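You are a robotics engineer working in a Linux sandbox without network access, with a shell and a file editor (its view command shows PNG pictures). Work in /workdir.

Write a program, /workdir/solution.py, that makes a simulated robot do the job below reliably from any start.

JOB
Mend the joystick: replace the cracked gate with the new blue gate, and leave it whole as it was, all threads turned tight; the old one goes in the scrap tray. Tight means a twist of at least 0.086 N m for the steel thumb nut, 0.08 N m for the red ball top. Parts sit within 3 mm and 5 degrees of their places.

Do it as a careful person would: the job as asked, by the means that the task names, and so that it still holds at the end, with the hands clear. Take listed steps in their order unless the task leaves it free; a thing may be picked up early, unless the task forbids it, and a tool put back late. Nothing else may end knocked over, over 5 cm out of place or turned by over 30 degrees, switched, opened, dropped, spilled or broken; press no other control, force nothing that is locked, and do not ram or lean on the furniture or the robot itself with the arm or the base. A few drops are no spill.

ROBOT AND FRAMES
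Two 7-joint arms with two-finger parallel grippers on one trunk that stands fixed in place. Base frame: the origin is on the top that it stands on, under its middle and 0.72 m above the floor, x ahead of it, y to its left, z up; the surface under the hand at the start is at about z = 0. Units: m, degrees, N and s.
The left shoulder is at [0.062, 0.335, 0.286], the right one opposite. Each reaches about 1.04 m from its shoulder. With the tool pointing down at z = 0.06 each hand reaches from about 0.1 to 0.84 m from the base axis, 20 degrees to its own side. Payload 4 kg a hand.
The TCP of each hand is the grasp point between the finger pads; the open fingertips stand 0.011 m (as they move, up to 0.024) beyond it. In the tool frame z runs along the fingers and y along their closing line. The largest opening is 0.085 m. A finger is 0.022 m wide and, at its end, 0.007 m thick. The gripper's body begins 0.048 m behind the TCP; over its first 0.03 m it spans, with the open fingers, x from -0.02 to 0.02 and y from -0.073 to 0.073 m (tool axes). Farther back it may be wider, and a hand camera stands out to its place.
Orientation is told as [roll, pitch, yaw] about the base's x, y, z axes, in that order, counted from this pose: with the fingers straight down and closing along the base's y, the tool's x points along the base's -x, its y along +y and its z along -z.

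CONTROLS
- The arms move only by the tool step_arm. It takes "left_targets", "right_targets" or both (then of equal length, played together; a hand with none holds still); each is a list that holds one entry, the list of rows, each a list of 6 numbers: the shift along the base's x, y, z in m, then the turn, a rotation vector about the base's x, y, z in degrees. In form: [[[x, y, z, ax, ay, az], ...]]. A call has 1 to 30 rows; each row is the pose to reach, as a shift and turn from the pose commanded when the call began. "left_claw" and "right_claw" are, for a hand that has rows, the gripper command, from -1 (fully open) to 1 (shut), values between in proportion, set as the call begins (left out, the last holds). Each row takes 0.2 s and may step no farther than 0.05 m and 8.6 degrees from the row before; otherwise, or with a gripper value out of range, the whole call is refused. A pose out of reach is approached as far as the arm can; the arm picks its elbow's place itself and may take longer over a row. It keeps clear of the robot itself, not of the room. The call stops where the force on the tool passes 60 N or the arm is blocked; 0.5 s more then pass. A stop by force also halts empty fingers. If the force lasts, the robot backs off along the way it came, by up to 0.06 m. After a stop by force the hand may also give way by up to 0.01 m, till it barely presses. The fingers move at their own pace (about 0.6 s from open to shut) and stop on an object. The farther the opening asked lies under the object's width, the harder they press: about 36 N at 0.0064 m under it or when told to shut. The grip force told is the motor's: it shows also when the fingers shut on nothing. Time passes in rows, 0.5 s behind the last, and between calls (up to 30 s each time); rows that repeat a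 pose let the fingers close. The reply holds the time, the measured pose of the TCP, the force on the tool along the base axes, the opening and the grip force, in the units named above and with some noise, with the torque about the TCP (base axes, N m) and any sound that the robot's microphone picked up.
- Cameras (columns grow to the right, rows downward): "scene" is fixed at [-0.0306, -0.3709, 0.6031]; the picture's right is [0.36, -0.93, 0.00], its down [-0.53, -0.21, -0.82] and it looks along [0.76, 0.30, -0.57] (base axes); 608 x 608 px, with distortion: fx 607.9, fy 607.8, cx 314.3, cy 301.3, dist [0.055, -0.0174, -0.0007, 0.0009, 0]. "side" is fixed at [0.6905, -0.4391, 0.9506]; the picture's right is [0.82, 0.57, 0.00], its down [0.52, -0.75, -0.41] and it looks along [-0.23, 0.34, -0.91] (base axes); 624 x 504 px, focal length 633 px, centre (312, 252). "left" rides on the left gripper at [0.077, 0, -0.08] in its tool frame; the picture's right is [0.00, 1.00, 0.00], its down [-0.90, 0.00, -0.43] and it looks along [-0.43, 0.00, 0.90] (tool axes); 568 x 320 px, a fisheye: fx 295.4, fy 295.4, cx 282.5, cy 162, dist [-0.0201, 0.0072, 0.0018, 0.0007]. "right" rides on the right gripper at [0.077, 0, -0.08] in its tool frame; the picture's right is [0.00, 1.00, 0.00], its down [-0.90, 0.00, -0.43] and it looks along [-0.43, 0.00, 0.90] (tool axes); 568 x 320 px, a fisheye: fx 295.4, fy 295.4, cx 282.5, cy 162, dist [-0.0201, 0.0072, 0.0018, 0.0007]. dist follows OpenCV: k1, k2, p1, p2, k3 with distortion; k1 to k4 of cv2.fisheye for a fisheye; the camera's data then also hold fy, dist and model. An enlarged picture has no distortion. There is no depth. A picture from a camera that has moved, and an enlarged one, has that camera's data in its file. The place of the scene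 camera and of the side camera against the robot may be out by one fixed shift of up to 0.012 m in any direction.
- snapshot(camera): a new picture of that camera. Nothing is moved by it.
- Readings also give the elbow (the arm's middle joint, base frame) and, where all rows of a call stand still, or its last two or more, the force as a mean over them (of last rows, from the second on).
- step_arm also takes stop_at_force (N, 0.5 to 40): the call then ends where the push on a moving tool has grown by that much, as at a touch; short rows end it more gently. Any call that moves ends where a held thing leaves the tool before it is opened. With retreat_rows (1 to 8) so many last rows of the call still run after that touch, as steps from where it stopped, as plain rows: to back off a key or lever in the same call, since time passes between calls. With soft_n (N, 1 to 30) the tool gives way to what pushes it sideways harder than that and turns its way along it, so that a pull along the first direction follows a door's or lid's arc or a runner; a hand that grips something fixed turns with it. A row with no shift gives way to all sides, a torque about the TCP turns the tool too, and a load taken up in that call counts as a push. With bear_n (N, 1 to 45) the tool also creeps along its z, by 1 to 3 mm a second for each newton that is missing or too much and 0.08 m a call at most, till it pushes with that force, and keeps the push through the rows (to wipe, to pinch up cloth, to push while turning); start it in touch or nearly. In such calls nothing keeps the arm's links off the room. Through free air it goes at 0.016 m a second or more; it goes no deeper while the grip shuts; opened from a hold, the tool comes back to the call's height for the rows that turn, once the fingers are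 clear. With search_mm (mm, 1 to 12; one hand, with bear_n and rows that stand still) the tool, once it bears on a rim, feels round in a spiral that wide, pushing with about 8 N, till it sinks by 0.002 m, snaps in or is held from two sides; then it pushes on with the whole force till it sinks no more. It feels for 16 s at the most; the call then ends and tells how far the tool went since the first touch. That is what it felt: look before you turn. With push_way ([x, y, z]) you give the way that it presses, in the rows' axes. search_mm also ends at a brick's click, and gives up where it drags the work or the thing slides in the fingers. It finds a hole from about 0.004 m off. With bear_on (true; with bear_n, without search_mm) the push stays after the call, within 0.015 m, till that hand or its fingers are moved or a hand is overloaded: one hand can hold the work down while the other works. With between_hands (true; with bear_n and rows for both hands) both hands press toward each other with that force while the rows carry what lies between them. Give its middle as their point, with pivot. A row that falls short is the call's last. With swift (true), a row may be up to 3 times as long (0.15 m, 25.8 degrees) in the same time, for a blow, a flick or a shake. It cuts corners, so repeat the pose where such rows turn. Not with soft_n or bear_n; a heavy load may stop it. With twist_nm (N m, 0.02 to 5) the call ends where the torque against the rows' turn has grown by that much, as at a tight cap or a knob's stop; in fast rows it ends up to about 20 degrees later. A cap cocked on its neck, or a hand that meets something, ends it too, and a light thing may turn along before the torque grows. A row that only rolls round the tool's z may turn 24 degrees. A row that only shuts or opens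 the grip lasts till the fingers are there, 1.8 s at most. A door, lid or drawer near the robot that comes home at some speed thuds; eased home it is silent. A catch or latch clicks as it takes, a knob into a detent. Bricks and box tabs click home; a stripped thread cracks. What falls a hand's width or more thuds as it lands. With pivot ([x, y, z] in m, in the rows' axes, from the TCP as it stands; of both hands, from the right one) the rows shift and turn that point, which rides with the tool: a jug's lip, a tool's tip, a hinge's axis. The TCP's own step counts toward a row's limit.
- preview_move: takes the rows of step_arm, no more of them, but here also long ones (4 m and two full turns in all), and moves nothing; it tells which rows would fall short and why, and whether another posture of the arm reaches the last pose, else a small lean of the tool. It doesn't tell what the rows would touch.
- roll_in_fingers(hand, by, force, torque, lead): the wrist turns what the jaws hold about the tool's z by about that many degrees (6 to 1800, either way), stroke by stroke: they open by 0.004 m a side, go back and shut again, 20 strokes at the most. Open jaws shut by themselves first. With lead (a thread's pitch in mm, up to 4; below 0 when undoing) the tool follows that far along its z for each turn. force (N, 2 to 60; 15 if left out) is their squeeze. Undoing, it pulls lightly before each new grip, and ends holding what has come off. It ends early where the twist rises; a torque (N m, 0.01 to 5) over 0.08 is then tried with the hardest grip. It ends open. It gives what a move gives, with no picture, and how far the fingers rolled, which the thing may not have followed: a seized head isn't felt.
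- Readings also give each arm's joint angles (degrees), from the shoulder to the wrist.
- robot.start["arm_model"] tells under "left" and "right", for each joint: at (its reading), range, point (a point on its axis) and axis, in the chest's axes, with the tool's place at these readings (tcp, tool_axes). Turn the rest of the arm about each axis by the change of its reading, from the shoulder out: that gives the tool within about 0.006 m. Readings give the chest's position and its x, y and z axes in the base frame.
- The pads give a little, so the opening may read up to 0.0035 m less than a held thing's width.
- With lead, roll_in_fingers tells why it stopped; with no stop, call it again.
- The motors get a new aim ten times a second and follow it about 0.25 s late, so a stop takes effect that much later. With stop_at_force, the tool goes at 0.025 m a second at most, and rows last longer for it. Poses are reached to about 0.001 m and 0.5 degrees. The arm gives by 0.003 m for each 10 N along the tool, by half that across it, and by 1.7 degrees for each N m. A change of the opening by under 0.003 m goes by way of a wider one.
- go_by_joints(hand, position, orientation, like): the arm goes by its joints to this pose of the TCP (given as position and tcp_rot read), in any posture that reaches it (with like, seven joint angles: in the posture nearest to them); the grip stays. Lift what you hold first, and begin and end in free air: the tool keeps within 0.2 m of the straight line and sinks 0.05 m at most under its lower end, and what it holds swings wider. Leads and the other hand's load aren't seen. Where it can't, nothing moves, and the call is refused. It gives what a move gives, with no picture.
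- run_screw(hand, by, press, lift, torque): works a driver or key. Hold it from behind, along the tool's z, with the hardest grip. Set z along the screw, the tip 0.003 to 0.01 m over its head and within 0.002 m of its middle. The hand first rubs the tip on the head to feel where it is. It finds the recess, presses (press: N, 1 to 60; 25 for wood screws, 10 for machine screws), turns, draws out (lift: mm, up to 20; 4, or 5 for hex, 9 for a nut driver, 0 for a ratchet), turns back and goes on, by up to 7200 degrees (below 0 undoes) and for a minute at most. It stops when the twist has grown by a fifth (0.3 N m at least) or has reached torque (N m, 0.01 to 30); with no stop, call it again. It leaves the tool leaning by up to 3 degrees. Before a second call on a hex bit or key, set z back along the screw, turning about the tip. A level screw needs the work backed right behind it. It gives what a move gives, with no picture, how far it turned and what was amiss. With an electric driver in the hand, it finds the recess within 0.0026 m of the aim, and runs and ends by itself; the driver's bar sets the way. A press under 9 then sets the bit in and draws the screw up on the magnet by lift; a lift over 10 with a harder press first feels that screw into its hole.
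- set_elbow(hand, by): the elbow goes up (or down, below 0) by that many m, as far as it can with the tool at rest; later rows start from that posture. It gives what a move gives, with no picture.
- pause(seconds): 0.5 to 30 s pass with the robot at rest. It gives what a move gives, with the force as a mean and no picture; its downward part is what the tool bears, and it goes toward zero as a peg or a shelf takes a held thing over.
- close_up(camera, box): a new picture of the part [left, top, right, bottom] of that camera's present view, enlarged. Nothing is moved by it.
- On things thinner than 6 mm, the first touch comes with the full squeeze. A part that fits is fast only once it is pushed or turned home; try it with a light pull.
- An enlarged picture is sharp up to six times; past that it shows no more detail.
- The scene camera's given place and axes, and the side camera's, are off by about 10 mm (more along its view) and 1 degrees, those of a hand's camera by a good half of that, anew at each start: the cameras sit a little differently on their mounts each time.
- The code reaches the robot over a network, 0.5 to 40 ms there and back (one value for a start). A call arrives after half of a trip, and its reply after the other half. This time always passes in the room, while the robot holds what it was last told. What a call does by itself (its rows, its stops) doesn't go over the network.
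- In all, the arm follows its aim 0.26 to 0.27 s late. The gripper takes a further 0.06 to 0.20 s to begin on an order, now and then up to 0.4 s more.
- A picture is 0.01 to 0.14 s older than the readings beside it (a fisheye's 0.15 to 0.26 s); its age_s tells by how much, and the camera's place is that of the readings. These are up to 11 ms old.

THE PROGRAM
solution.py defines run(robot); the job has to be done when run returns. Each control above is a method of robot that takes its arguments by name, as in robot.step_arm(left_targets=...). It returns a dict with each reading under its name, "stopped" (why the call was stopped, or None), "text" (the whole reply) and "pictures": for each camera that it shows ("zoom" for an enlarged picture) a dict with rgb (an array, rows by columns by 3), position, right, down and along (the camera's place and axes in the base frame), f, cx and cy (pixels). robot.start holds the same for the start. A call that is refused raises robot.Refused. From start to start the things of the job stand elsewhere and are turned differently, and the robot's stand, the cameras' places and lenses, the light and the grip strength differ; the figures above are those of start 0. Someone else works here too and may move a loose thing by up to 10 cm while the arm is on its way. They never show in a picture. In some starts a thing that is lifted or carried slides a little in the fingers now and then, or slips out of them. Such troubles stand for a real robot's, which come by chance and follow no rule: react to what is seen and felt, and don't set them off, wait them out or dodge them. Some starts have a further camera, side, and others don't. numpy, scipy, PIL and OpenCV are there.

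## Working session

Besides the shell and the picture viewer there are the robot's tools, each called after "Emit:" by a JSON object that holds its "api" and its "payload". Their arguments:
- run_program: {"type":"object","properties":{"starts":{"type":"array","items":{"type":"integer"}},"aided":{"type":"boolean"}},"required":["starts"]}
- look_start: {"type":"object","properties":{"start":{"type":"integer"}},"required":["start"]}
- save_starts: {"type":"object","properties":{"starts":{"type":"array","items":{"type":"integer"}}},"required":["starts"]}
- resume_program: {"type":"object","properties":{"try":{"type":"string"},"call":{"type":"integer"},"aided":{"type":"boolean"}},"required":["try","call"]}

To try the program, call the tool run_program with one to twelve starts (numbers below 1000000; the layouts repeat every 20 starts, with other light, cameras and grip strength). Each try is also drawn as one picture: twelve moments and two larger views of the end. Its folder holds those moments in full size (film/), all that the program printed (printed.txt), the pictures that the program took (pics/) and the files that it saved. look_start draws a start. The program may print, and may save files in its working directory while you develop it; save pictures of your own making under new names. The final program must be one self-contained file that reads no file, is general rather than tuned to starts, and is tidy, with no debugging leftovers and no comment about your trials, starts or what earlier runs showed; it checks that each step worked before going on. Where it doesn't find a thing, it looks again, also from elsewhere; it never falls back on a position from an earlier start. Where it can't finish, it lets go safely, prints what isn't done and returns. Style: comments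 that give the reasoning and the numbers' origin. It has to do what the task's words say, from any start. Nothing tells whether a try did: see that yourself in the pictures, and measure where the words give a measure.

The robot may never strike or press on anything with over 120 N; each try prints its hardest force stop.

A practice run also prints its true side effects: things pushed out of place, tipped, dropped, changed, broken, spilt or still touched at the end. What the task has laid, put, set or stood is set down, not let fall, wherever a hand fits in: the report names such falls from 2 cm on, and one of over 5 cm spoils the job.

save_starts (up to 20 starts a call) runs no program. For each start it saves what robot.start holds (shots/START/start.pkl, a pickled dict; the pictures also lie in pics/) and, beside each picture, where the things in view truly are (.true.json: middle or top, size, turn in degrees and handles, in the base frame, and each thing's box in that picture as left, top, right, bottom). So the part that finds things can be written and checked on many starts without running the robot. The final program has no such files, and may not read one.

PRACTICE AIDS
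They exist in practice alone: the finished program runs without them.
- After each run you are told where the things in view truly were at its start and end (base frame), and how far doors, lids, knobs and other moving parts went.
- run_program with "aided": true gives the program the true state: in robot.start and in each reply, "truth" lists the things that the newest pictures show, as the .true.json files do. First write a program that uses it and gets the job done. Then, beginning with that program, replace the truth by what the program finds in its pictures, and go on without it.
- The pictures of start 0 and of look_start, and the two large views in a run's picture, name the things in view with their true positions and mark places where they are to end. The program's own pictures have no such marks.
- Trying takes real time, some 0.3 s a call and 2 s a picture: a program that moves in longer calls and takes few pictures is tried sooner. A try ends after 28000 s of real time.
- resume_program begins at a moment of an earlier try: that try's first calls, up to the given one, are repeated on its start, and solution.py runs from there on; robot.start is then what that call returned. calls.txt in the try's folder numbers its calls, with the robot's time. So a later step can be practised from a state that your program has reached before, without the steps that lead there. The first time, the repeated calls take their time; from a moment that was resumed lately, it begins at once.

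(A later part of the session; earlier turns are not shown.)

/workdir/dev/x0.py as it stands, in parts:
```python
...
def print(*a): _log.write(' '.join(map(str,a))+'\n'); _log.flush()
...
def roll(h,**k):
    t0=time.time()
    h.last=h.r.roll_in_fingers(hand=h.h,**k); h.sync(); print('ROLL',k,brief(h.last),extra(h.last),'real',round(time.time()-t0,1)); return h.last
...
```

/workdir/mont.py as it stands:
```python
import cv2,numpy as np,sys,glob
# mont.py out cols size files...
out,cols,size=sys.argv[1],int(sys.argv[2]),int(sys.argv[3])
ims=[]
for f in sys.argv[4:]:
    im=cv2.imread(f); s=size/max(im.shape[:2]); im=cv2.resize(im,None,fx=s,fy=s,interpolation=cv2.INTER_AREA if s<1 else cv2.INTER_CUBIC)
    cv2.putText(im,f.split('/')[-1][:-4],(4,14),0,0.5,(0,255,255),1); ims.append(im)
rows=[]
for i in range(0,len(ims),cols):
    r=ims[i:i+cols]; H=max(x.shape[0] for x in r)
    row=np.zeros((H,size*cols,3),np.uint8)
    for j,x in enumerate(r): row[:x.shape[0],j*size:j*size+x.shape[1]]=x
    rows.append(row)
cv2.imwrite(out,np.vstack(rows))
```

Emit:
{"api": "run_program", "payload": {"starts": [21,27,30,32,34,38], "aided": true}}

```text
start 21: the program ran to its end; ended at 39 s after 30 calls; force stops 0; side effects: as board is still touched; picture: runs/010_start21/film.png
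truly, at the start (base frame, m): joystick case middle [0.643, -0.163, 0.05], turned 13.0 degrees; blue gate middle [0.833, -0.11, 0.02], turned 6.0 degrees; clear gate cover middle [0.577, -0.179, 0.05], turned 13.0 degrees; white dust sleeve middle [0.577, -0.179, 0.067], turned 13.0 degrees; steel thumb nut middle [0.586, -0.218, 0.059], turned 13.0 degrees; steel thumb nut middle [0.568, -0.14, 0.059], turned 13.0 degrees; red ball top middle [0.577, -0.179, 0.099], turned 13.0 degrees; cracked gate middle [0.577, -0.179, 0.042], turned 13.0 degrees; scrap top [0.397, -0.173, 0.011], turned 6.0 degrees; leaflet middle [0.721, 0.129, 0.133], turned -3.0 degrees; scrap tray middle [0.397, -0.173, 0.02], turned 6.0 degrees; joystick repair board middle [0.625, -0.19, 0.008], turned 6.0 degrees; orange t-shirt middle [0.181, 0.008, 0.028]
truly, at the end (base frame, m): joystick case middle [0.643, -0.163, 0.049], turned 13.0 degrees; blue gate middle [0.833, -0.11, 0.02], turned 6.0 degrees; clear gate cover middle [0.577, -0.179, 0.05], turned 13.0 degrees; white dust sleeve middle [0.577, -0.179, 0.067], turned 13.0 degrees; steel thumb nut middle [0.586, -0.218, 0.059], turned 13.0 degrees; steel thumb nut middle [0.568, -0.14, 0.059], turned 13.0 degrees; red ball top middle [0.577, -0.179, 0.099], turned 13.0 degrees; cracked gate middle [0.577, -0.179, 0.042], turned 13.0 degrees; scrap top [0.397, -0.173, 0.011], turned 6.0 degrees; scrap tray middle [0.397, -0.173, 0.019], turned 6.0 degrees; joystick repair board middle [0.625, -0.19, 0.007], turned 6.0 degrees; orange t-shirt middle [0.181, 0.008, 0.028]

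start 27: the program ran to its end; ended at 45 s after 30 calls; force stops 0; side effects: as board is still touched; picture: runs/010_start27/film.png
truly, at the start (base frame, m): joystick case middle [0.64, -0.224, 0.05], turned -8.0 degrees; blue gate middle [0.837, -0.124, 0.02], turned 3.0 degrees; clear gate cover middle [0.572, -0.214, 0.05], turned -8.0 degrees; white dust sleeve middle [0.572, -0.214, 0.067], turned -8.0 degrees; steel thumb nut middle [0.566, -0.254, 0.059], turned -8.0 degrees; steel thumb nut middle [0.578, -0.175, 0.059], turned -8.0 degrees; red ball top middle [0.572, -0.214, 0.099], turned -8.0 degrees; cracked gate middle [0.572, -0.214, 0.042], turned -8.0 degrees; scrap top [0.399, -0.167, 0.011], turned 3.0 degrees; leaflet middle [0.617, 0.16, 0.133], turned -9.0 degrees; scrap tray middle [0.399, -0.167, 0.02], turned 3.0 degrees; joystick repair board middle [0.626, -0.195, 0.008], turned 3.0 degrees; orange t-shirt middle [0.181, 0.008, 0.028]
truly, at the end (base frame, m): joystick case middle [0.64, -0.224, 0.049], turned -8.0 degrees; blue gate middle [0.837, -0.124, 0.02], turned 3.0 degrees; clear gate cover middle [0.572, -0.214, 0.05], turned -8.0 degrees; white dust sleeve middle [0.572, -0.214, 0.067], turned -8.0 degrees; steel thumb nut middle [0.566, -0.254, 0.059], turned -8.0 degrees; steel thumb nut middle [0.578, -0.175, 0.059], turned -8.0 degrees; red ball top middle [0.572, -0.214, 0.099], turned -8.0 degrees; cracked gate middle [0.572, -0.214, 0.042], turned -8.0 degrees; scrap top [0.399, -0.167, 0.011], turned 3.0 degrees; scrap tray middle [0.399, -0.167, 0.019], turned 3.0 degrees; joystick repair board middle [0.626, -0.195, 0.007], turned 3.0 degrees; orange t-shirt middle [0.181, 0.008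, 0.028]; leaflet middle [0.617, 0.16, 0.133], turned -9.0 degrees

start 30: the program ran to its end; ended at 46 s after 30 calls; force stops 0; side effects: as board is still touched; picture: runs/010_start30/film.png
truly, at the start (base frame, m): joystick case middle [0.687, -0.192, 0.05], turned 21.0 degrees; blue gate middle [0.86, -0.061, 0.02], turned 12.0 degrees; clear gate cover middle [0.624, -0.216, 0.05], turned 21.0 degrees; white dust sleeve middle [0.624, -0.216, 0.067], turned 21.0 degrees; steel thumb nut middle [0.638, -0.253, 0.059], turned 21.0 degrees; steel thumb nut middle [0.609, -0.179, 0.059], turned 21.0 degrees; red ball top middle [0.624, -0.216, 0.099], turned 21.0 degrees; cracked gate middle [0.624, -0.216, 0.042], turned 21.0 degrees; scrap top [0.435, -0.174, 0.011], turned 12.0 degrees; leaflet middle [0.687, 0.182, 0.133], turned 5.0 degrees; scrap tray middle [0.435, -0.174, 0.02], turned 12.0 degrees; joystick repair board middle [0.663, -0.165, 0.008], turned 12.0 degrees; orange t-shirt middle [0.181, 0.008, 0.028]
truly, at the end (base frame, m): joystick case middle [0.687, -0.192, 0.049], turned 21.0 degrees; blue gate middle [0.86, -0.061, 0.02], turned 12.0 degrees; clear gate cover middle [0.624, -0.216, 0.05], turned 21.0 degrees; white dust sleeve middle [0.624, -0.216, 0.067], turned 21.0 degrees; steel thumb nut middle [0.638, -0.253, 0.059], turned 21.0 degrees; steel thumb nut middle [0.609, -0.179, 0.059], turned 21.0 degrees; red ball top middle [0.624, -0.216, 0.099], turned 21.0 degrees; cracked gate middle [0.624, -0.216, 0.042], turned 21.0 degrees; scrap top [0.435, -0.174, 0.011], turned 12.0 degrees; scrap tray middle [0.435, -0.174, 0.019], turned 12.0 degrees; joystick repair board middle [0.663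, -0.165, 0.007], turned 12.0 degrees; orange t-shirt middle [0.181, 0.008, 0.028]

start 32: the program ran to its end; ended at 43 s after 30 calls; force stops 0; side effects: as board is still touched; picture: runs/010_start32/film.png
truly, at the start (base frame, m): joystick case middle [0.66, -0.167, 0.05], turned 28.0 degrees; blue gate middle [0.847, -0.063, 0.02], turned 10.0 degrees; clear gate cover middle [0.6, -0.199, 0.05], turned 28.0 degrees; white dust sleeve middle [0.6, -0.199, 0.067], turned 28.0 degrees; steel thumb nut middle [0.619, -0.234, 0.059], turned 28.0 degrees; steel thumb nut middle [0.582, -0.163, 0.059], turned 28.0 degrees; red ball top middle [0.6, -0.199, 0.099], turned 28.0 degrees; cracked gate middle [0.6, -0.199, 0.042], turned 28.0 degrees; scrap top [0.417, -0.159, 0.011], turned 10.0 degrees; leaflet middle [0.656, 0.185, 0.133], turned 0.0 degrees; scrap tray middle [0.417, -0.159, 0.02], turned 10.0 degrees; joystick repair board middle [0.646, -0.159, 0.008], turned 10.0 degrees; orange t-shirt middle [0.181, 0.008, 0.028]
truly, at the end (base frame, m): joystick case middle [0.66, -0.167, 0.049], turned 28.0 degrees; blue gate middle [0.847, -0.063, 0.02], turned 10.0 degrees; clear gate cover middle [0.6, -0.199, 0.05], turned 28.0 degrees; white dust sleeve middle [0.6, -0.199, 0.067], turned 28.0 degrees; steel thumb nut middle [0.619, -0.234, 0.059], turned 28.0 degrees; steel thumb nut middle [0.582, -0.163, 0.059], turned 28.0 degrees; red ball top middle [0.6, -0.199, 0.099], turned 28.0 degrees; cracked gate middle [0.6, -0.199, 0.042], turned 28.0 degrees; scrap top [0.417, -0.159, 0.011], turned 10.0 degrees; scrap tray middle [0.417, -0.159, 0.019], turned 10.0 degrees; joystick repair board middle [0.646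, -0.159, 0.007], turned 10.0 degrees; orange t-shirt middle [0.181, 0.008, 0.028]

start 34: the program ran to its end; ended at 39 s after 30 calls; force stops 0; side effects: as board is still touched; picture: runs/010_start34/film.png
truly, at the start (base frame, m): joystick case middle [0.667, -0.212, 0.05], turned 0.0 degrees; blue gate middle [0.845, -0.107, 0.02], turned 4.0 degrees; clear gate cover middle [0.599, -0.212, 0.05], turned 0.0 degrees; white dust sleeve middle [0.599, -0.212, 0.067], turned 0.0 degrees; steel thumb nut middle [0.6, -0.252, 0.059], turned 0.0 degrees; steel thumb nut middle [0.599, -0.172, 0.059], turned 0.0 degrees; red ball top middle [0.599, -0.212, 0.099], turned 0.0 degrees; cracked gate middle [0.599, -0.212, 0.042], turned 0.0 degrees; scrap top [0.664, -0.009, 0.01], turned 118.0 degrees; leaflet middle [0.669, 0.181, 0.133], turned 0.0 degrees; scrap tray middle [0.664, -0.008, 0.018], turned 118.0 degrees; joystick repair board middle [0.634, -0.181, 0.008], turned 4.0 degrees; orange t-shirt middle [0.181, 0.008, 0.028]
truly, at the end (base frame, m): joystick case middle [0.667, -0.212, 0.049], turned 0.0 degrees; blue gate middle [0.845, -0.107, 0.02], turned 4.0 degrees; clear gate cover middle [0.599, -0.212, 0.05], turned 0.0 degrees; white dust sleeve middle [0.599, -0.212, 0.067], turned 0.0 degrees; steel thumb nut middle [0.6, -0.252, 0.059], turned 0.0 degrees; steel thumb nut middle [0.599, -0.172, 0.059], turned 0.0 degrees; red ball top middle [0.599, -0.212, 0.099], turned 0.0 degrees; cracked gate middle [0.599, -0.212, 0.042], turned 0.0 degrees; scrap top [0.664, -0.009, 0.009], turned 118.0 degrees; joystick repair board middle [0.634, -0.181, 0.007], turned 4.0 degrees; scrap tray middle [0.664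, -0.008, 0.018], turned 118.0 degrees; orange t-shirt middle [0.181, 0.008, 0.028]

start 38: the program ran to its end; ended at 46 s after 30 calls; force stops 0; side effects: as board is still touched; picture: runs/010_start38/film.png
truly, at the start (base frame, m): joystick case middle [0.64, -0.242, 0.05], turned -8.0 degrees; blue gate middle [0.843, -0.146, 0.02], turned 2.0 degrees; clear gate cover middle [0.572, -0.234, 0.05], turned -8.0 degrees; white dust sleeve middle [0.572, -0.234, 0.067], turned -8.0 degrees; steel thumb nut middle [0.567, -0.273, 0.059], turned -8.0 degrees; steel thumb nut middle [0.577, -0.194, 0.059], turned -8.0 degrees; red ball top middle [0.572, -0.234, 0.099], turned -8.0 degrees; cracked gate middle [0.572, -0.234, 0.042], turned -8.0 degrees; scrap top [0.404, -0.181, 0.011], turned 2.0 degrees; leaflet middle [0.67, 0.123, 0.133], turned 18.0 degrees; scrap tray middle [0.404, -0.181, 0.02], turned 2.0 degrees; joystick repair board middle [0.63, -0.213, 0.008], turned 2.0 degrees
truly, at the end (base frame, m): joystick case middle [0.64, -0.242, 0.049], turned -8.0 degrees; blue gate middle [0.843, -0.146, 0.02], turned 2.0 degrees; clear gate cover middle [0.572, -0.234, 0.05], turned -8.0 degrees; white dust sleeve middle [0.572, -0.234, 0.067], turned -8.0 degrees; steel thumb nut middle [0.567, -0.273, 0.059], turned -8.0 degrees; steel thumb nut middle [0.577, -0.194, 0.059], turned -8.0 degrees; red ball top middle [0.572, -0.234, 0.099], turned -8.0 degrees; cracked gate middle [0.572, -0.234, 0.042], turned -8.0 degrees; scrap top [0.404, -0.181, 0.011], turned 2.0 degrees; scrap tray middle [0.404, -0.181, 0.019], turned 2.0 degrees; joystick repair board middle [0.63, -0.213, 0.007], turned 2.0 degrees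; orange t-shirt middle [0.181, 0.008, 0.028]
```

```bash
cd /workdir; for d in runs/010*; do echo $d; stat -c %y $d/solution.py $d/printed.txt | cut -c12-19 | xargs; grep -E "reach|stop" $d/log.txt | cut -c1-200;  done; cut -c1-180 runs/010_start21/log.txt; tail -6 runs/010_start27/log.txt; python3 mont.py pics/a.png 4 480 runs/010_start34/{o0,o1,s0,s1}.png runs/010_start32/{o0,o1,s2,s4}.png runs/010_start38/z{1,2,3,4}.png
```

```text
runs/010_start21
17:52:13 17:52:15
 t=27.7 p=[0.6044, -0.273, 0.1919] r=[5.3, -2.8, -41.6] F=[-0.2, -0.3, -0.2] T=[-0.06, 0.0, -0.01] o=0.0853 g=0.0  right hand out of reach, approached as far as the arm can: row 17 (row 17: joint 6, 7
runs/010_start27
17:52:14 17:52:15
 t=32.7 p=[0.598, -0.2844, 0.1919] r=[5.0, -3.8, -44.0] F=[0.0, 0.7, -0.2] T=[0.03, 0.04, 0.04] o=0.0853 g=0.0  right hand out of reach, approached as far as the arm can: row 15 (row 15: joint 6, 7 at
runs/010_start30
17:52:39 17:52:40
runs/010_start32
17:52:14 17:52:16
runs/010_start34
17:52:40 17:52:41
 t=27.5 p=[0.6098, -0.2809, 0.1915] r=[5.4, -3.7, -41.4] F=[-0.1, -0.1, -0.9] T=[-0.01, 0.03, -0.02] o=0.0852 g=0.0  right hand out of reach, approached as far as the arm can: row 15 (row 15: joint 7 
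runs/010_start38
17:52:14 17:52:15
 t=34.9 p=[0.6, -0.2912, 0.1915] r=[4.7, -3.7, -44.0] F=[0.4, 0.9, -0.4] T=[0.03, 0.01, -0.04] o=0.0853 g=0.1  right hand out of reach, approached as far as the arm can: row 15 (row 15: joint 7 at its
 t=1.4 p=[0.5427, 0.0159, 0.4] r=[-0.1, 0.0, 0.0] F=[0.3, 0.4, -0.2] T=[0.02, 0.0, 0.02] o=0.0853 g=0.0  left joints allow a turn about the tool's z of: [30.0, -330.0]
 t=4.4 p=[0.3599, 0.3008, 0.4194] r=[-0.2, -0.1, 0.0] F=[0.1, 0.8, 0.4] T=[0.0, -0.01, 0.0] o=0.0853 g=0.1  left joints allow a turn about the tool's z of: [0.0, -350.0]
t=10.3 p=[0.6199, -0.2318, 0.3876] r=[0.1, 9.8, -89.7] F=[-0.6, 0.5, -1.7] T=[0.03, 0.02, 0.0] o=0.0853 g=0.0   [0.5, 38.0, -11.5, 38.9, -2.7, 102.0, 80.2] [-7.2, -1.3, -12.1, 87.1
 t=11.9 p=[0.6198, -0.3559, 0.3753] r=[0.0, 25.3, -90.0] F=[-0.5, 0.2, 0.7] T=[0.01, -0.02, 0.03] o=0.0853 g=0.0  
 t=13.9 p=[0.6321, -0.1956, 0.249] r=[-0.1, 0.2, -77.3] F=[0.5, -0.3, 0.4] T=[0.03, -0.02, -0.01] o=0.0853 g=0.0  
[8.1, 41.8, -11.1, 56.6, 7.2, 82.3, 85.4]
 t=15.4 p=[0.6493, -0.2213, 0.1507] r=[0.0, 0.3, -77.3] F=[-0.7, 0.3, 0.6] T=[-0.02, 0.03, -0.01] o=0.0853 g=0.1  
[5.0, 47.4, -10.9, 64.2, 8.2, 69.1, 87.3]
 t=18.5 p=[0.6388, -0.1643, 0.1804] r=[-0.2, 0.2, -167.2] F=[-0.3, -0.5, 0.3] T=[0.01, 0.0, 0.0] o=0.0853 g=0.2  
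[20.2, 45.4, 9.5, 61.7, -7.2, 73.2, 1.4]
 t=21.6 p=[0.6226, -0.1104, 0.1506] r=[-0.1, 0.1, 102.5] F=[0.9, -0.3, 0.5] T=[-0.04, -0.02, 0.01] o=0.0853 g=0.1  
[35.3, 49.3, 30.7, 64.1, -23.9, 72.3, -83.9]
 t=23.1 p=[0.6164, -0.2014, 0.1728] r=[-0.1, -14.9, 82.8] F=[-0.2, 0.2, -0.5] T=[0.0, -0.01, -0.04] o=0.0853 g=0.2  
[20.8, 41.1, 28.5, 77.8, -36.2, 67.6, -80.9]
 t=27.7 p=[0.6044, -0.273, 0.1919] r=[5.3, -2.8, -41.6] F=[-0.2, -0.3, -0.2] T=[-0.06, 0.0, -0.01] o=0.0853 g=0.0  right hand out of reach, approached as far as the arm can: row 17
 t=29.5 p=[0.4503, -0.3306, 0.2008] r=[5.8, -2.9, -41.4] F=[0.5, 0.2, 0.3] T=[-0.02, 0.02, 0.04] o=0.0205 g=0.0  
 t=31.2 p=[0.4494, -0.3303, 0.0412] r=[5.4, -2.7, -41.4] F=[-0.6, 0.0, 0.2] T=[0.0, -0.01, 0.0] o=0.0205 g=0.1  
 t=32.0 p=[0.4493, -0.3302, 0.0389] r=[5.5, -2.8, -41.4] F=[0.1, 0.6, -0.5] T=[-0.03, 0.02, -0.05] o=0.0205 g=0.0  
bear t=33.7 p=[0.4499, -0.3297, 0.0329] r=[5.5, -2.8, -41.4] F=[0.31, 0.05, 0.06] T=[0.01, 0.0, 0.02] o=0.0205 g=0.2  
 t=34.5 p=[0.4503, -0.3305, 0.0371] r=[5.5, -2.8, -41.4] F=[-0.2, -0.2, 1.1] T=[-0.03, 0.02, 0.0] o=0.0205 g=0.1  
bear t=36.2 p=[0.4508, -0.33, 0.0326] r=[5.4, -2.7, -41.4] F=[-0.01, 0.28, 1.37] T=[-0.02, 0.11, -0.01] o=0.0205 g=0.0  
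 t=37.0 p=[0.4501, -0.3305, 0.0362] r=[5.4, -2.8, -41.4] F=[0.0, 0.0, 0.8] T=[0.01, -0.03, 0.02] o=0.0205 g=0.1  
bear t=38.7 p=[0.451, -0.3304, 0.0329] r=[5.4, -2.8, -41.4] F=[-0.05, 0.03, 1.34] T=[-0.03, 0.04, -0.01] o=0.0205 g=0.1  
 t=38.5 p=[0.4505, -0.33, 0.0361] r=[5.3, -3.7, -44.0] F=[-0.3, -1.0, 0.4] T=[-0.01, 0.03, -0.02] o=0.0201 g=0.0  
bear t=40.2 p=[0.4505, -0.3298, 0.0328] r=[5.3, -3.6, -44.0] F=[-0.16, -0.06, 1.82] T=[-0.03, 0.05, 0.01] o=0.0201 g=0.0  
 t=41.0 p=[0.4506, -0.3298, 0.0371] r=[5.3, -3.7, -44.0] F=[-0.4, -1.4, 0.0] T=[-0.01, -0.03, 0.01] o=0.0201 g=0.1  
bear t=42.7 p=[0.451, -0.3299, 0.0327] r=[5.3, -3.6, -44.0] F=[0.0, 0.1, 1.95] T=[-0.02, 0.12, 0.04] o=0.0201 g=0.1  
 t=43.5 p=[0.4504, -0.3307, 0.0369] r=[5.4, -3.7, -44.0] F=[-0.9, -0.8, 0.1] T=[-0.02, 0.02, -0.03] o=0.0201 g=0.1  
bear t=45.2 p=[0.451, -0.3299, 0.0329] r=[5.2, -3.6, -44.0] F=[-0.11, 0.03, 1.62] T=[-0.01, 0.06, -0.01] o=0.0201 g=0.1  
```

View /workdir/pics/a.png

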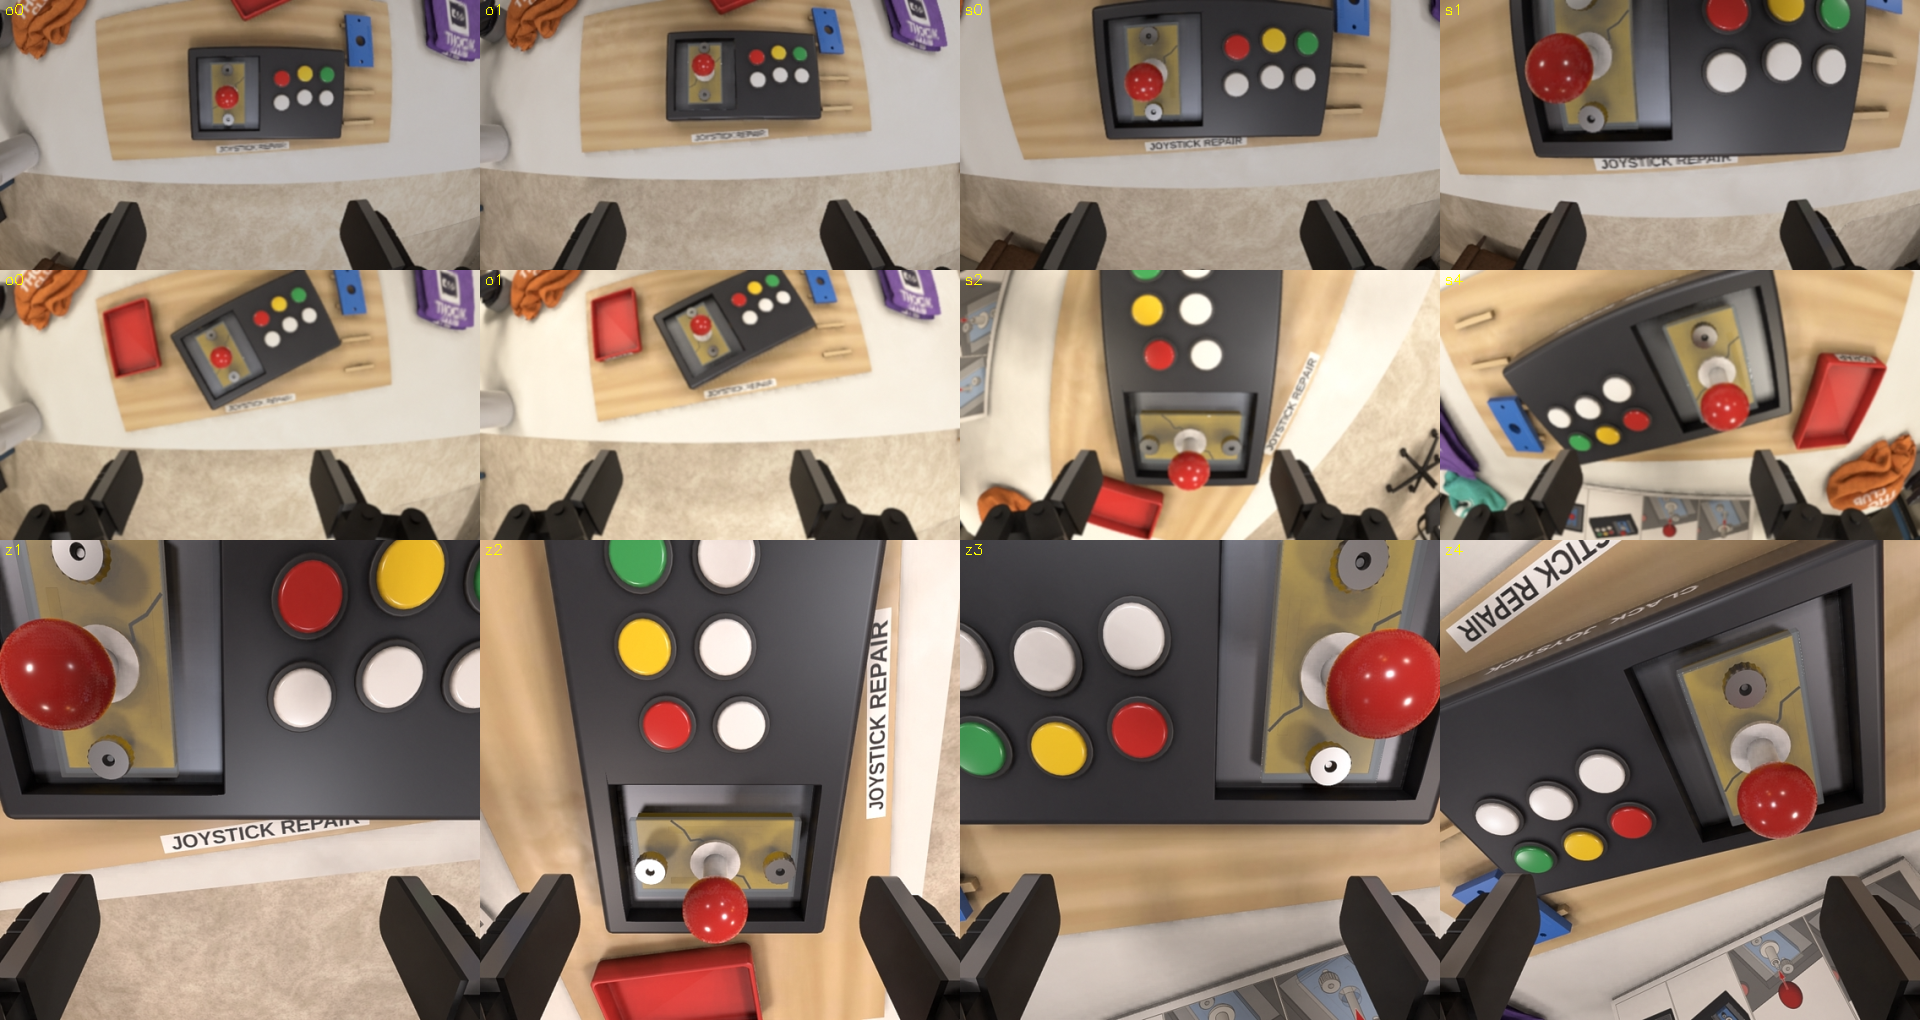

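```bash
cd /workdir; cat > dev/v0.py <<'E'
import numpy as np, cv2, pickle, glob
from scipy.spatial.transform import Rotation as Rot
from scipy.optimize import least_squares
from scipy.ndimage import map_coordinates, gaussian_filter1d
def load(f):
    p=pickle.load(open(f+'.pkl','rb')); p['rgb']=cv2.imread(f+'.png')[...,::-1].copy(); return p
class View:
    def __init__(s,pic,mount=np.zeros(6)):
        s.pic=pic; s.rgb=pic['rgb'].astype(np.float32); s.fit_mount(mount)
        s.f=np.array([pic['f'],pic.get('fy',pic['f'])]); s.c=np.array([pic['cx'],pic['cy']])
        s.k=pic['dist'] if pic.get('model')=='fisheye' else None
    def fit_mount(s,m):
        A=np.column_stack([s.pic[k] for k in ('right','down','along')]); u,_,vt=np.linalg.svd(A); A=u@vt
        s.eye=s.pic['position']+A@m[:3]; s.axes=A@Rot.from_rotvec(m[3:]).as_matrix()
    def project(s,P):
        q=(np.asarray(P)-s.eye)@s.axes
        if s.k is None: return q[...,:2]/q[...,2:]*s.f+s.c
        r=np.hypot(q[...,0],q[...,1])+1e-12; t=np.arctan2(r,q[...,2])
        return q[...,:2]*(t*np.polyval([*s.k[::-1],1],t*t)/r)[...,None]*s.f+s.c
    def top(s,c,yaw,half,z,res):
        xs=np.arange(-half[0],half[0],res); ys=np.arange(half[1],-half[1],-res)
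        X,Y=np.meshgrid(xs,ys); a=np.radians(yaw)
        P=np.stack([c[0]+X*np.cos(a)-Y*np.sin(a),c[1]+X*np.sin(a)+Y*np.cos(a),np.full_like(X,z)],-1)
        uv=s.project(P).astype(np.float32)
        return cv2.remap(s.rgb,uv[...,0],uv[...,1],cv2.INTER_LINEAR)
def TT(p,n): return [t for t in p['truth'] if t['name']==n]
E
cat > dev/t1.py <<'E'
exec(open('dev/v0.py').read())
out=[]
for st in (34,38):
    p=load(f'runs/010_start{st}/s0'); v=View(p); b=TT(p,'red ball top')[0]
    im=v.top(b['centre'],b['yaw'],(0.25,0.1),0.052,0.0005).astype(np.uint8)
    for x in range(0,1000,20): cv2.line(im,(x,0),(x,8 if x%100 else 400),(255,255,0),1)
    for y in range(0,400,20): cv2.line(im,(0,y),(8 if y%100 else 1000,y),(255,255,0),1)
    out.append(im[:,340:960])
cv2.imwrite('pics/a.png',np.hstack(out)[...,::-1])
E
python3 dev/t1.py
```

```text
(no output)
```

View /workdir/pics/a.png

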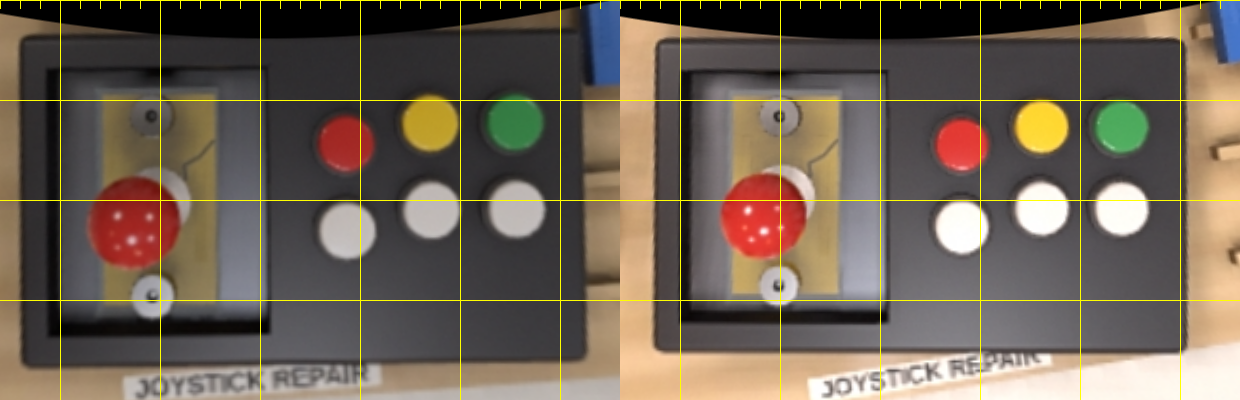

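```bash
cd /workdir; cat > dev/t1.py <<'E'
exec(open('dev/v0.py').read())
import sys
BUT=np.array([[0.092,0.027],[0.132,0.036],[0.172,0.036],[0.092,-0.014],[0.132,-0.005],[0.172,-0.005]])
ANG=np.linspace(0,2*np.pi,48,endpoint=False); UNIT=np.c_[np.cos(ANG),np.sin(ANG),0*ANG]
def outline(v,P,r,sphere):
    if not sphere: return v.project(P+r*UNIT)
    d=P-v.eye; L=np.linalg.norm(d); d/=L; a=np.cross(d,v.axes[:,0]); a/=np.linalg.norm(a); b=np.cross(d,a)
    return v.project(P-d*r*r/L+r*np.sqrt(1-(r/L)**2)*(UNIT[:,:1]*a+UNIT[:,1:2]*b))
def ring(v,img,P,r,reaches,sphere=False):
    uv=outline(v,P,r,sphere); c=v.project(P)
    t=np.roll(uv,-1,0)-np.roll(uv,1,0); n=np.c_[t[:,1],-t[:,0]]; n/=np.linalg.norm(n,axis=1)[:,None]; n*=np.sign(((uv-c)*n).sum(1))[:,None]
    A=np.c_[n,np.ones(len(n))]; x=np.zeros(3)
    H,W=img.shape
    if uv.min()<3 or uv[:,0].max()>W-4 or uv[:,1].max()>H-4: return None
    for reach in reaches:
        s=np.arange(-reach-3,reach+3.01,0.25); q=(uv+x[:2]+n*x[2])[:,None]+n[:,None]*s[:,None]
        g=-gaussian_filter1d(map_coordinates(img,[q[...,1],q[...,0]],order=1,mode='nearest'),3,order=1,axis=1)[:,11:-11]
        i=np.clip(g.argmax(1),1,g.shape[1]-2); k=np.arange(len(i)); a,b,c2=g[k,i-1],g[k,i],g[k,i+1]
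        off=s[11:-11][i]+0.125*np.clip((a-c2)/np.minimum(a-2*b+c2,-1e-9),-2,2)
        w=np.ones(len(n))
        for it in range(8):
            d=np.linalg.lstsq(A*w[:,None],off*w,rcond=None)[0]; e=off-A@d; sg=max(0.15,1.5*np.median(abs(e))); w=1/np.sqrt(1+(e/sg)**2)
        x+=d
    return c+x[:2],x[2],np.mean(abs(e)<0.6)
def place(pose,q):
    a=pose[2]; return np.array([pose[0]+q[0]*np.cos(a)-q[1]*np.sin(a),pose[1]+q[0]*np.sin(a)+q[1]*np.cos(a),q[2]])
model=np.array([[*b,0.053] for b in BUT]+[[0,0,0.0975],[0,0.04,0.065],[0,-0.04,0.065]])
RAD=[0.013]*6+[0.0175,0.0028,0.0028]
sts=(21,27,30,32,34,38); kind=sys.argv[1]
views={st:[View(load(f'runs/010_start{st}/{k}{i}')) for k in kind for i in range(5)] for st in sts}
poses={};mount={}
for st in sts:
    b=TT(views[st][0].pic,'red ball top')[0]; poses[st]=np.r_[b['centre'][:2],np.radians(b['yaw'])]; mount[st]=np.zeros(6)
from scipy.ndimage import gaussian_filter
for rnd in range(4):
    obs=[]
    for st in sts:
        for v in views[st]:
            v.fit_mount(mount[st]); im=v.rgb; mx=im.max(2); red=im[...,0]-im[...,1:].max(2); sc=v.f[0]/295
            if rnd==0:
                ims=v.top(poses[st][:2],np.degrees(poses[st][2]),(0.25,0.1),0.053,0.001).max(2)
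                tm=np.zeros((200,500),np.float32)
                for b in BUT: cv2.circle(tm,(int(250+b[0]*1000),int(100-b[1]*1000)),13,1,-1)
                r=cv2.matchTemplate(ims[20:160,290:480],tm[44:134,322:442],cv2.TM_CCOEFF_NORMED); iy,ix=np.unravel_index(r.argmax(),r.shape); sh=np.array([ix-32,-(iy-24),0])/1000
            else: sh=0
            for j,q in enumerate(model):
                if rnd==0 and j>5 or rnd==1 and j>6: continue
                img=mx if j<6 else red if j==6 else -mx
                m=ring(v,img,place(poses[st],q+sh),RAD[j],[(7*sc,4,2),(5*sc,2),(2*sc,1.5),(2,1.5)][rnd],j==6)
                if m and m[2]>0.8: obs.append((st,v,j,m[0],m[1]*np.linalg.norm(place(poses[st],q)-v.eye)/v.f[0]))
    def unpack(x):
        M=model.copy(); M[:6,:2]=x[:12].reshape(6,2); M[:6,2]=x[12]; M[6,2]=x[13]; M[7:,2]=x[14]
        return M,{st:x[15+9*i:18+9*i] for i,st in enumerate(sts)},{st:x[18+9*i:24+9*i] for i,st in enumerate(sts)}
    def res(x):
        M,P,Mt=unpack(x)
        for st in sts:
            for v in views[st]: v.fit_mount(Mt[st])
        r=[(v.project(place(P[st],M[j]))-uv)/(v.f[0]/295) for st,v,j,uv,_ in obs]
        pr=[(M-model).ravel()*(3000 if rnd<2 else 1)]
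        return np.concatenate(r+pr)
    x0=np.r_[model[:6,:2].ravel(),model[0,2],model[6,2],model[7,2],np.concatenate([np.r_[poses[s],mount[s]] for s in sts])]
    o=least_squares(res,x0,loss='soft_l1',f_scale=0.2,x_scale=0.001,max_nfev=25)
    model,poses,mount=unpack(o.x); r=res(o.x)[:2*len(obs)].reshape(-1,2); J=np.array([o_[2] for o_ in obs])
    print(rnd,len(obs),'rms',[(int((J==j).sum()),round(float(np.sqrt((r[J==j]**2).mean())),2)) for j in range(9) if (J==j).any()])
print(np.round(model*1000,2).tolist()); print('dr',[round(1000*np.mean([o_[4] for o_ in obs if o_[2]==j]),2) for j in range(9)])
for st in sts: print(st,np.round(poses[st][:2]*1000,2),round(np.degrees(poses[st][2]),2),TT(views[st][0].pic,'red ball top')[0]['centre'],np.round(mount[st][:3]*1000,2),np.round(np.degrees(mount[st][3:]),2))
E
time python3 dev/t1.py s;  python3 dev/t1.py z | tail -9
```

```text
0 153 rms [(25, 0.55), (24, 0.52), (20, 0.5), (30, 0.59), (30, 0.55), (24, 0.66)]
1 174 rms [(25, 0.52), (24, 0.46), (18, 0.56), (30, 0.6), (30, 0.59), (24, 0.75), (23, 0.91)]
2 217 rms [(25, 0.46), (24, 0.44), (20, 0.47), (30, 0.54), (30, 0.56), (24, 0.65), (27, 0.64), (16, 0.4), (21, 0.74)]
3 220 rms [(25, 0.45), (24, 0.43), (19, 0.46), (30, 0.53), (30, 0.56), (24, 0.66), (27, 0.69), (19, 0.58), (22, 0.74)]
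[[88.46, 26.18, 56.42], [127.57, 35.14, 56.42], [166.88, 35.2, 56.42], [88.41, -14.07, 56.42], [127.63, -5.01, 56.42], [166.86, -5.05, 56.42], [0.0, 0.0, 99.92], [0.0, 40.0, 65.54], [0.0, -40.0, 65.54]]
dr [np.float64(-0.22), np.float64(-0.02), np.float64(-0.25), np.float64(-0.01), np.float64(0.02), np.float64(0.07), np.float64(-0.32), np.float64(-0.14), np.float64(-0.06)]
21 [ 576.58 -178.76] 13.08 [0.577, -0.179, 0.099] [  0.81   1.63 -14.94] [ 0.3  -0.1   0.31]
27 [ 572.5  -213.72] -9.11 [0.572, -0.214, 0.099] [-3.95  0.75  2.41] [ 0.09 -0.31  0.68]
30 [ 624.04 -216.87] 21.73 [0.624, -0.216, 0.099] [-2.2   2.41 -1.54] [-0.5   0.59 -0.24]
32 [ 600.86 -199.54] 28.04 [0.6, -0.199, 0.099] [ 4.99  5.4  -1.89] [0.9  0.73 0.36]
34 [ 599.11 -211.75] -0.12 [0.599, -0.212, 0.099] [-2.68 -1.06 18.23] [0.67 0.   0.74]
38 [ 572.68 -233.62] -7.39 [0.572, -0.234, 0.099] [-1.63  4.12  1.92] [ 0.71  0.3  -0.56]
3 183 rms [(22, 0.57), (23, 0.63), (10, 0.52), (29, 0.51), (26, 0.52), (8, 0.31), (16, 0.69), (21, 0.47), (28, 0.56)]
[[88.08, 25.78, 54.4], [127.0, 34.74, 54.4], [165.98, 34.7, 54.4], [88.06, -14.24, 54.4], [127.04, -5.31, 54.4], [165.93, -5.39, 54.4], [0.0, 0.0, 97.54], [0.0, 40.0, 63.72], [0.0, -40.0, 63.72]]
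dr [np.float64(-0.22), np.float64(-0.04), np.float64(-0.31), np.float64(-0.01), np.float64(-0.01), np.float64(-0.0), np.float64(-0.2), np.float64(-0.06), np.float64(0.01)]
21 [ 576.57 -178.05] 12.55 [0.577, -0.179, 0.099] [  0.38   0.68 -13.16] [ 0.4  -0.14  0.98]
27 [ 572.64 -213.68] -9.1 [0.572, -0.214, 0.099] [-4.23 -1.08  4.55] [ 0.   -0.34  0.89]
30 [ 623.71 -216.62] 21.51 [0.624, -0.216, 0.099] [-3.05  1.54  0.83] [-0.51  0.73  0.17]
32 [ 600.28 -198.65] 27.48 [0.6, -0.199, 0.099] [7.4  5.98 1.98] [ 1.32 -0.12  0.84]
34 [ 599.01 -211.85] 0.29 [0.599, -0.212, 0.099] [-2.66 -4.49 20.86] [-0.03  0.12  0.63]
38 [ 572.5  -233.06] -7.65 [0.572, -0.234, 0.099] [-1.22 -0.93  3.5 ] [-0.53  0.08 -0.07]
real	0m40.742s
user	0m45.356s
sys	0m0.568s
```

```bash
cd /workdir; cat > dev/arm.py <<'E'
# --------------------------------------------------------------------------- the arm

def attitude(yaw, lean=0.0):
    """Turn from the fingers-down pose; a positive lean raises the camera's side of the hand."""
    return Rot.from_euler("yz", [lean, yaw], degrees=True)


def tool_axes(rot):
    return rot.as_matrix() @ np.diag([-1.0, 1.0, -1.0])


def tip_length(width):
    """How far the fingertips stand beyond the TCP: 11 mm when open, 24 mm when shut.

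    In between they swing on links of 57.5 mm that start 37 mm out of line."""
    return 0.011 + np.sqrt(0.0575 ** 2 - (0.037 - (FULL_OPENING - width) / 2) ** 2) - 0.044


class Arm:
    """Absolute moves for one arm. Rows count from the commanded pose, so that is tracked here.

    The yaw is kept unwrapped, because joint 7 has ends and the short way round may be barred."""

    def __init__(self, robot, side):
        self.robot, self.side = robot, side
        self.reply = robot.start
        self.yaw, self.lean = self.read("tcp_rot")[2], 0.0
        self.adopt_measured()

    def read(self, name):
        return np.array(self.reply[f"{self.side}_{name}"], float)

    @property
    def position(self):
        return self.read("position")

    @property
    def rot(self):
        return Rot.from_euler("xyz", self.read("tcp_rot"), degrees=True)

    @property
    def opening(self):
        return float(self.read("opening"))

    @property
    def wrist_angle(self):
        return self.read("joint angles")[6]

    @property
    def force(self):
        return self.read("mean force" if f"{self.side}_mean force" in self.reply else "force")

    def adopt_measured(self):
        self.aim, self.aim_rot = self.position, self.rot
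        self.yaw += wrap(self.read("tcp_rot")[2] - self.yaw)

    def play(self, rows, width=None, **options):
        """One step_arm call; True if it ran to its last row."""
        rows = np.array(rows, float)
        if width is not None:
            options[f"{self.side}_claw"] = float(np.clip(1 - 2 * width / FULL_OPENING, -1, 1))
        self.reply = self.robot.step_arm(**{f"{self.side}_targets": [rows.tolist()]}, **options)
        trace(self, rows, width, options)  #DEV
        whole = not self.reply["stopped"] and "out of reach" not in self.reply["text"]
        if whole and "bear_n" not in options:
            self.aim = self.aim + rows[-1, :3]
            self.aim_rot = Rot.from_rotvec(rows[-1, 3:], degrees=True) * self.aim_rot
        elif "on the row's line" in self.reply["text"] and not rows[:, 3:].any():
            way = unit(rows[-1, :3])
            self.aim = self.aim + way * (way @ (self.position - self.aim))
        else:
            self.adopt_measured()
        return whole

    def move(self, to, yaw=None, lean=None, width=None, step=0.04, rest=0, **options):
        """Straight to a pose. Without yaw and lean the hand keeps its attitude."""
        to = np.array(to, float)
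        turning = yaw is not None or lean is not None
        begin, end = np.array([self.yaw, self.lean]), np.array([self.yaw, self.lean])
        end[:] = self.yaw if yaw is None else yaw, self.lean if lean is None else lean
        # 7.5 degrees a row leaves room under the limit of 8.6 for righting a small tilt.
        count = int(max(1, np.ceil(np.linalg.norm(to - self.aim) / step),
                        np.ceil(np.abs(end - begin).sum() / 7.5)))
        origin, offset = self.aim, attitude(*begin).inv() * self.aim_rot
        count = max(count, int(np.ceil(np.degrees(offset.magnitude()) / 1.0)) if turning else 1)
        shares = np.arange(1, count + 1) / count
        for part in np.array_split(shares, np.ceil(count / 22)):
            rows = []
            for s in part:
                rot = attitude(*(begin + s * (end - begin))) * offset ** (1 - s)
                turn = (rot * self.aim_rot.inv()).as_rotvec(degrees=True) if turning else np.zeros(3)
                rows.append([*(origin + s * (to - origin) - self.aim), *turn])
            self.yaw, self.lean = begin + part[-1] * (end - begin)
            if not self.play(rows + rows[-1:] * rest, width, **options):
                if turning:
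                    self.lean = self.read("tcp_rot")[1]
                return False
        return True

    def roll(self, degrees, **options):
        """Turn about the fingers' axis, clockwise from above if positive; returns the angle made."""
        count = int(np.ceil(abs(degrees) / options.pop("pace", 23.0)))
        axis, before = tool_axes(self.aim_rot)[:, 2], self.wrist_angle
        yaw = self.yaw
        self.yaw -= degrees
        if not self.play([[0, 0, 0, *(axis * degrees * (i + 1) / count)] for i in range(count)],
                         **options):
            # Joint 7 tells roughly how far the hand got, the tool's yaw then exactly.
            rough = yaw + self.wrist_angle - before
            self.yaw = rough + wrap(self.read("tcp_rot")[2] - rough)
        return yaw - self.yaw

    def fingers(self, width):
        self.play([np.zeros(6)], width)

    def wait(self, seconds=0.5):
        self.reply = self.robot.pause(seconds=seconds)

    def by_joints(self, position, yaw, lean):
        """To a pose in the elbow-up posture, with joint 7 where the unwrapped yaw puts it."""
        bearing = np.degrees(np.arctan2(*(position[:2] - SHOULDER[:2])[::-1]))
        self.reply = self.robot.go_by_joints(
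            hand=self.side, position=[float(v) for v in position],
            orientation=attitude(yaw, lean).as_euler("xyz", degrees=True).tolist(),
            like=[bearing, 35.0, 0.0, 65.0, 0.0, 80.0, float(np.clip(180 + yaw - bearing, -170, 170))])
        trace(self, None, None, "joints")  #DEV
        self.yaw, self.lean = yaw, lean
        self.adopt_measured()
E
cat > dev/head.py <<'E'
import numpy as np, cv2
from scipy.spatial.transform import Rotation as Rot
FULL_OPENING=0.0853; SHOULDER=np.array([0.06,-0.33,0.286])
def wrap(a,period=360.0): return (a+period/2)%period-period/2
def unit(v): return v/max(np.linalg.norm(v),1e-12)
E
cat > dev/dbg.py <<'E'
import pickle as _pickle, time as _time
_log=open('log.txt','w'); _n=[0]
def log(*a): _log.write(' '.join(map(str,a))+'\n'); _log.flush()
def _extra(r):
    return ' | '.join(l for l in r['text'].split('\n') if not l.startswith(('t:','left_','right_','chest','right joints allow','left joints allow'))).replace('(right hand): the force on the tool changed by as much as was asked','FORCE').replace("; the commanded pose now lies on the row's line, as far along as the tool got",'')
_truth={}
def trace(a,rows,width,options):
    r=a.reply; h=a.side
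    o={k:v for k,v in options.items() if 'claw' not in k} if isinstance(options,dict) else options
    m='' if rows is None else f"{len(rows)}x{np.round(rows[-1,:3]*1000,1).tolist()}{'/%.0f'%np.linalg.norm(rows[-1,3:]) if rows[-1,3:].any() else ''}"
    log(f"  t={r['t']:.1f} {m} {'' if width is None else 'w%.1f'%(width*1000)} {o or ''} -> {np.round(a.position*1000,1).tolist()} {r[h+'_tcp_rot']} F={r.get(h+'_mean force',r[h+'_force'])} Tz={r[h+'_ft_torque'][2]} o={r[h+'_opening']*1000:.1f} g={r[h+'_finger_force']} j7={a.wrist_angle}",_extra(r))
    seen={}
    for t in r.get('truth',[]):
        if 'centre' not in t or 'shirt' in t['name']: continue
        k=t['name']; seen[k]=seen.get(k,0)+1; k+=str(seen[k]); v=(t['centre'],t.get('yaw'),t.get('tilt'))
        if _truth.get(k)!=v: log('        true',k,*v); _truth[k]=v
def keep(name,pic,arm,reply=None):
    _n[0]+=1; n='p%03d_%s'%(_n[0],name)
    p=dict(pic); cv2.imwrite(n+'.png',p.pop('rgb')[...,::-1])
    p.update(tcp=arm.position,rot=arm.read('tcp_rot'),truth=(reply or arm.reply).get('truth'),opening=arm.opening)
    _pickle.dump(p,open(n+'.pkl','wb')); log('  pic',n)
E
cat > dev/e1.py <<'E'
def campose(cam,yaw,lean=0): return np.array(cam)-tool_axes(attitude(yaw,lean))@[0.077,0,-0.08],yaw,lean
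def run(robot):
    L=Arm(robot,'left')
    L.move([*L.aim[:2],0.40]); L.move([0.36,0.30,0.42])
    h=Arm(robot,'right')
    h.by_joints(*campose([0.62,-0.14,0.48],-90,20))
    h.wait(); r=robot.snapshot(camera='right'); keep('o',r['pictures']['right'],h,r)
    b=[t for t in r['truth'] if t['name']=='red ball top'][0]; yaw=b['yaw']
    def C(x,y,z): return np.r_[b['centre'][:2],0]+Rot.from_euler('z',yaw,degrees=True).apply([x,y,z])
    for i,(c,a,t) in enumerate([(C(0.06,0.06,0.35),-90,0),(C(0.07,0.05,0.23),-90,0),(C(0.17,0.0,0.27),-180,0),(C(0.07,-0.04,0.23),-270,0),(C(0.05,0.0,0.24),-250,20),(C(0.04,0.11,0.22),-90,-15)]):
        h.move(*campose(c,yaw+a,t)); h.wait(); trace(h,None,None,'wait')
        r=robot.snapshot(camera='right'); keep('s',r['pictures']['right'],h,r)
        r=robot.close_up(camera='right',box=[124,0,444,320]); keep('z',r['pictures']['zoom'],h,r)
E
cat dev/head.py dev/dbg.py dev/arm.py dev/e1.py > solution.py
```

```text
(no output)
```

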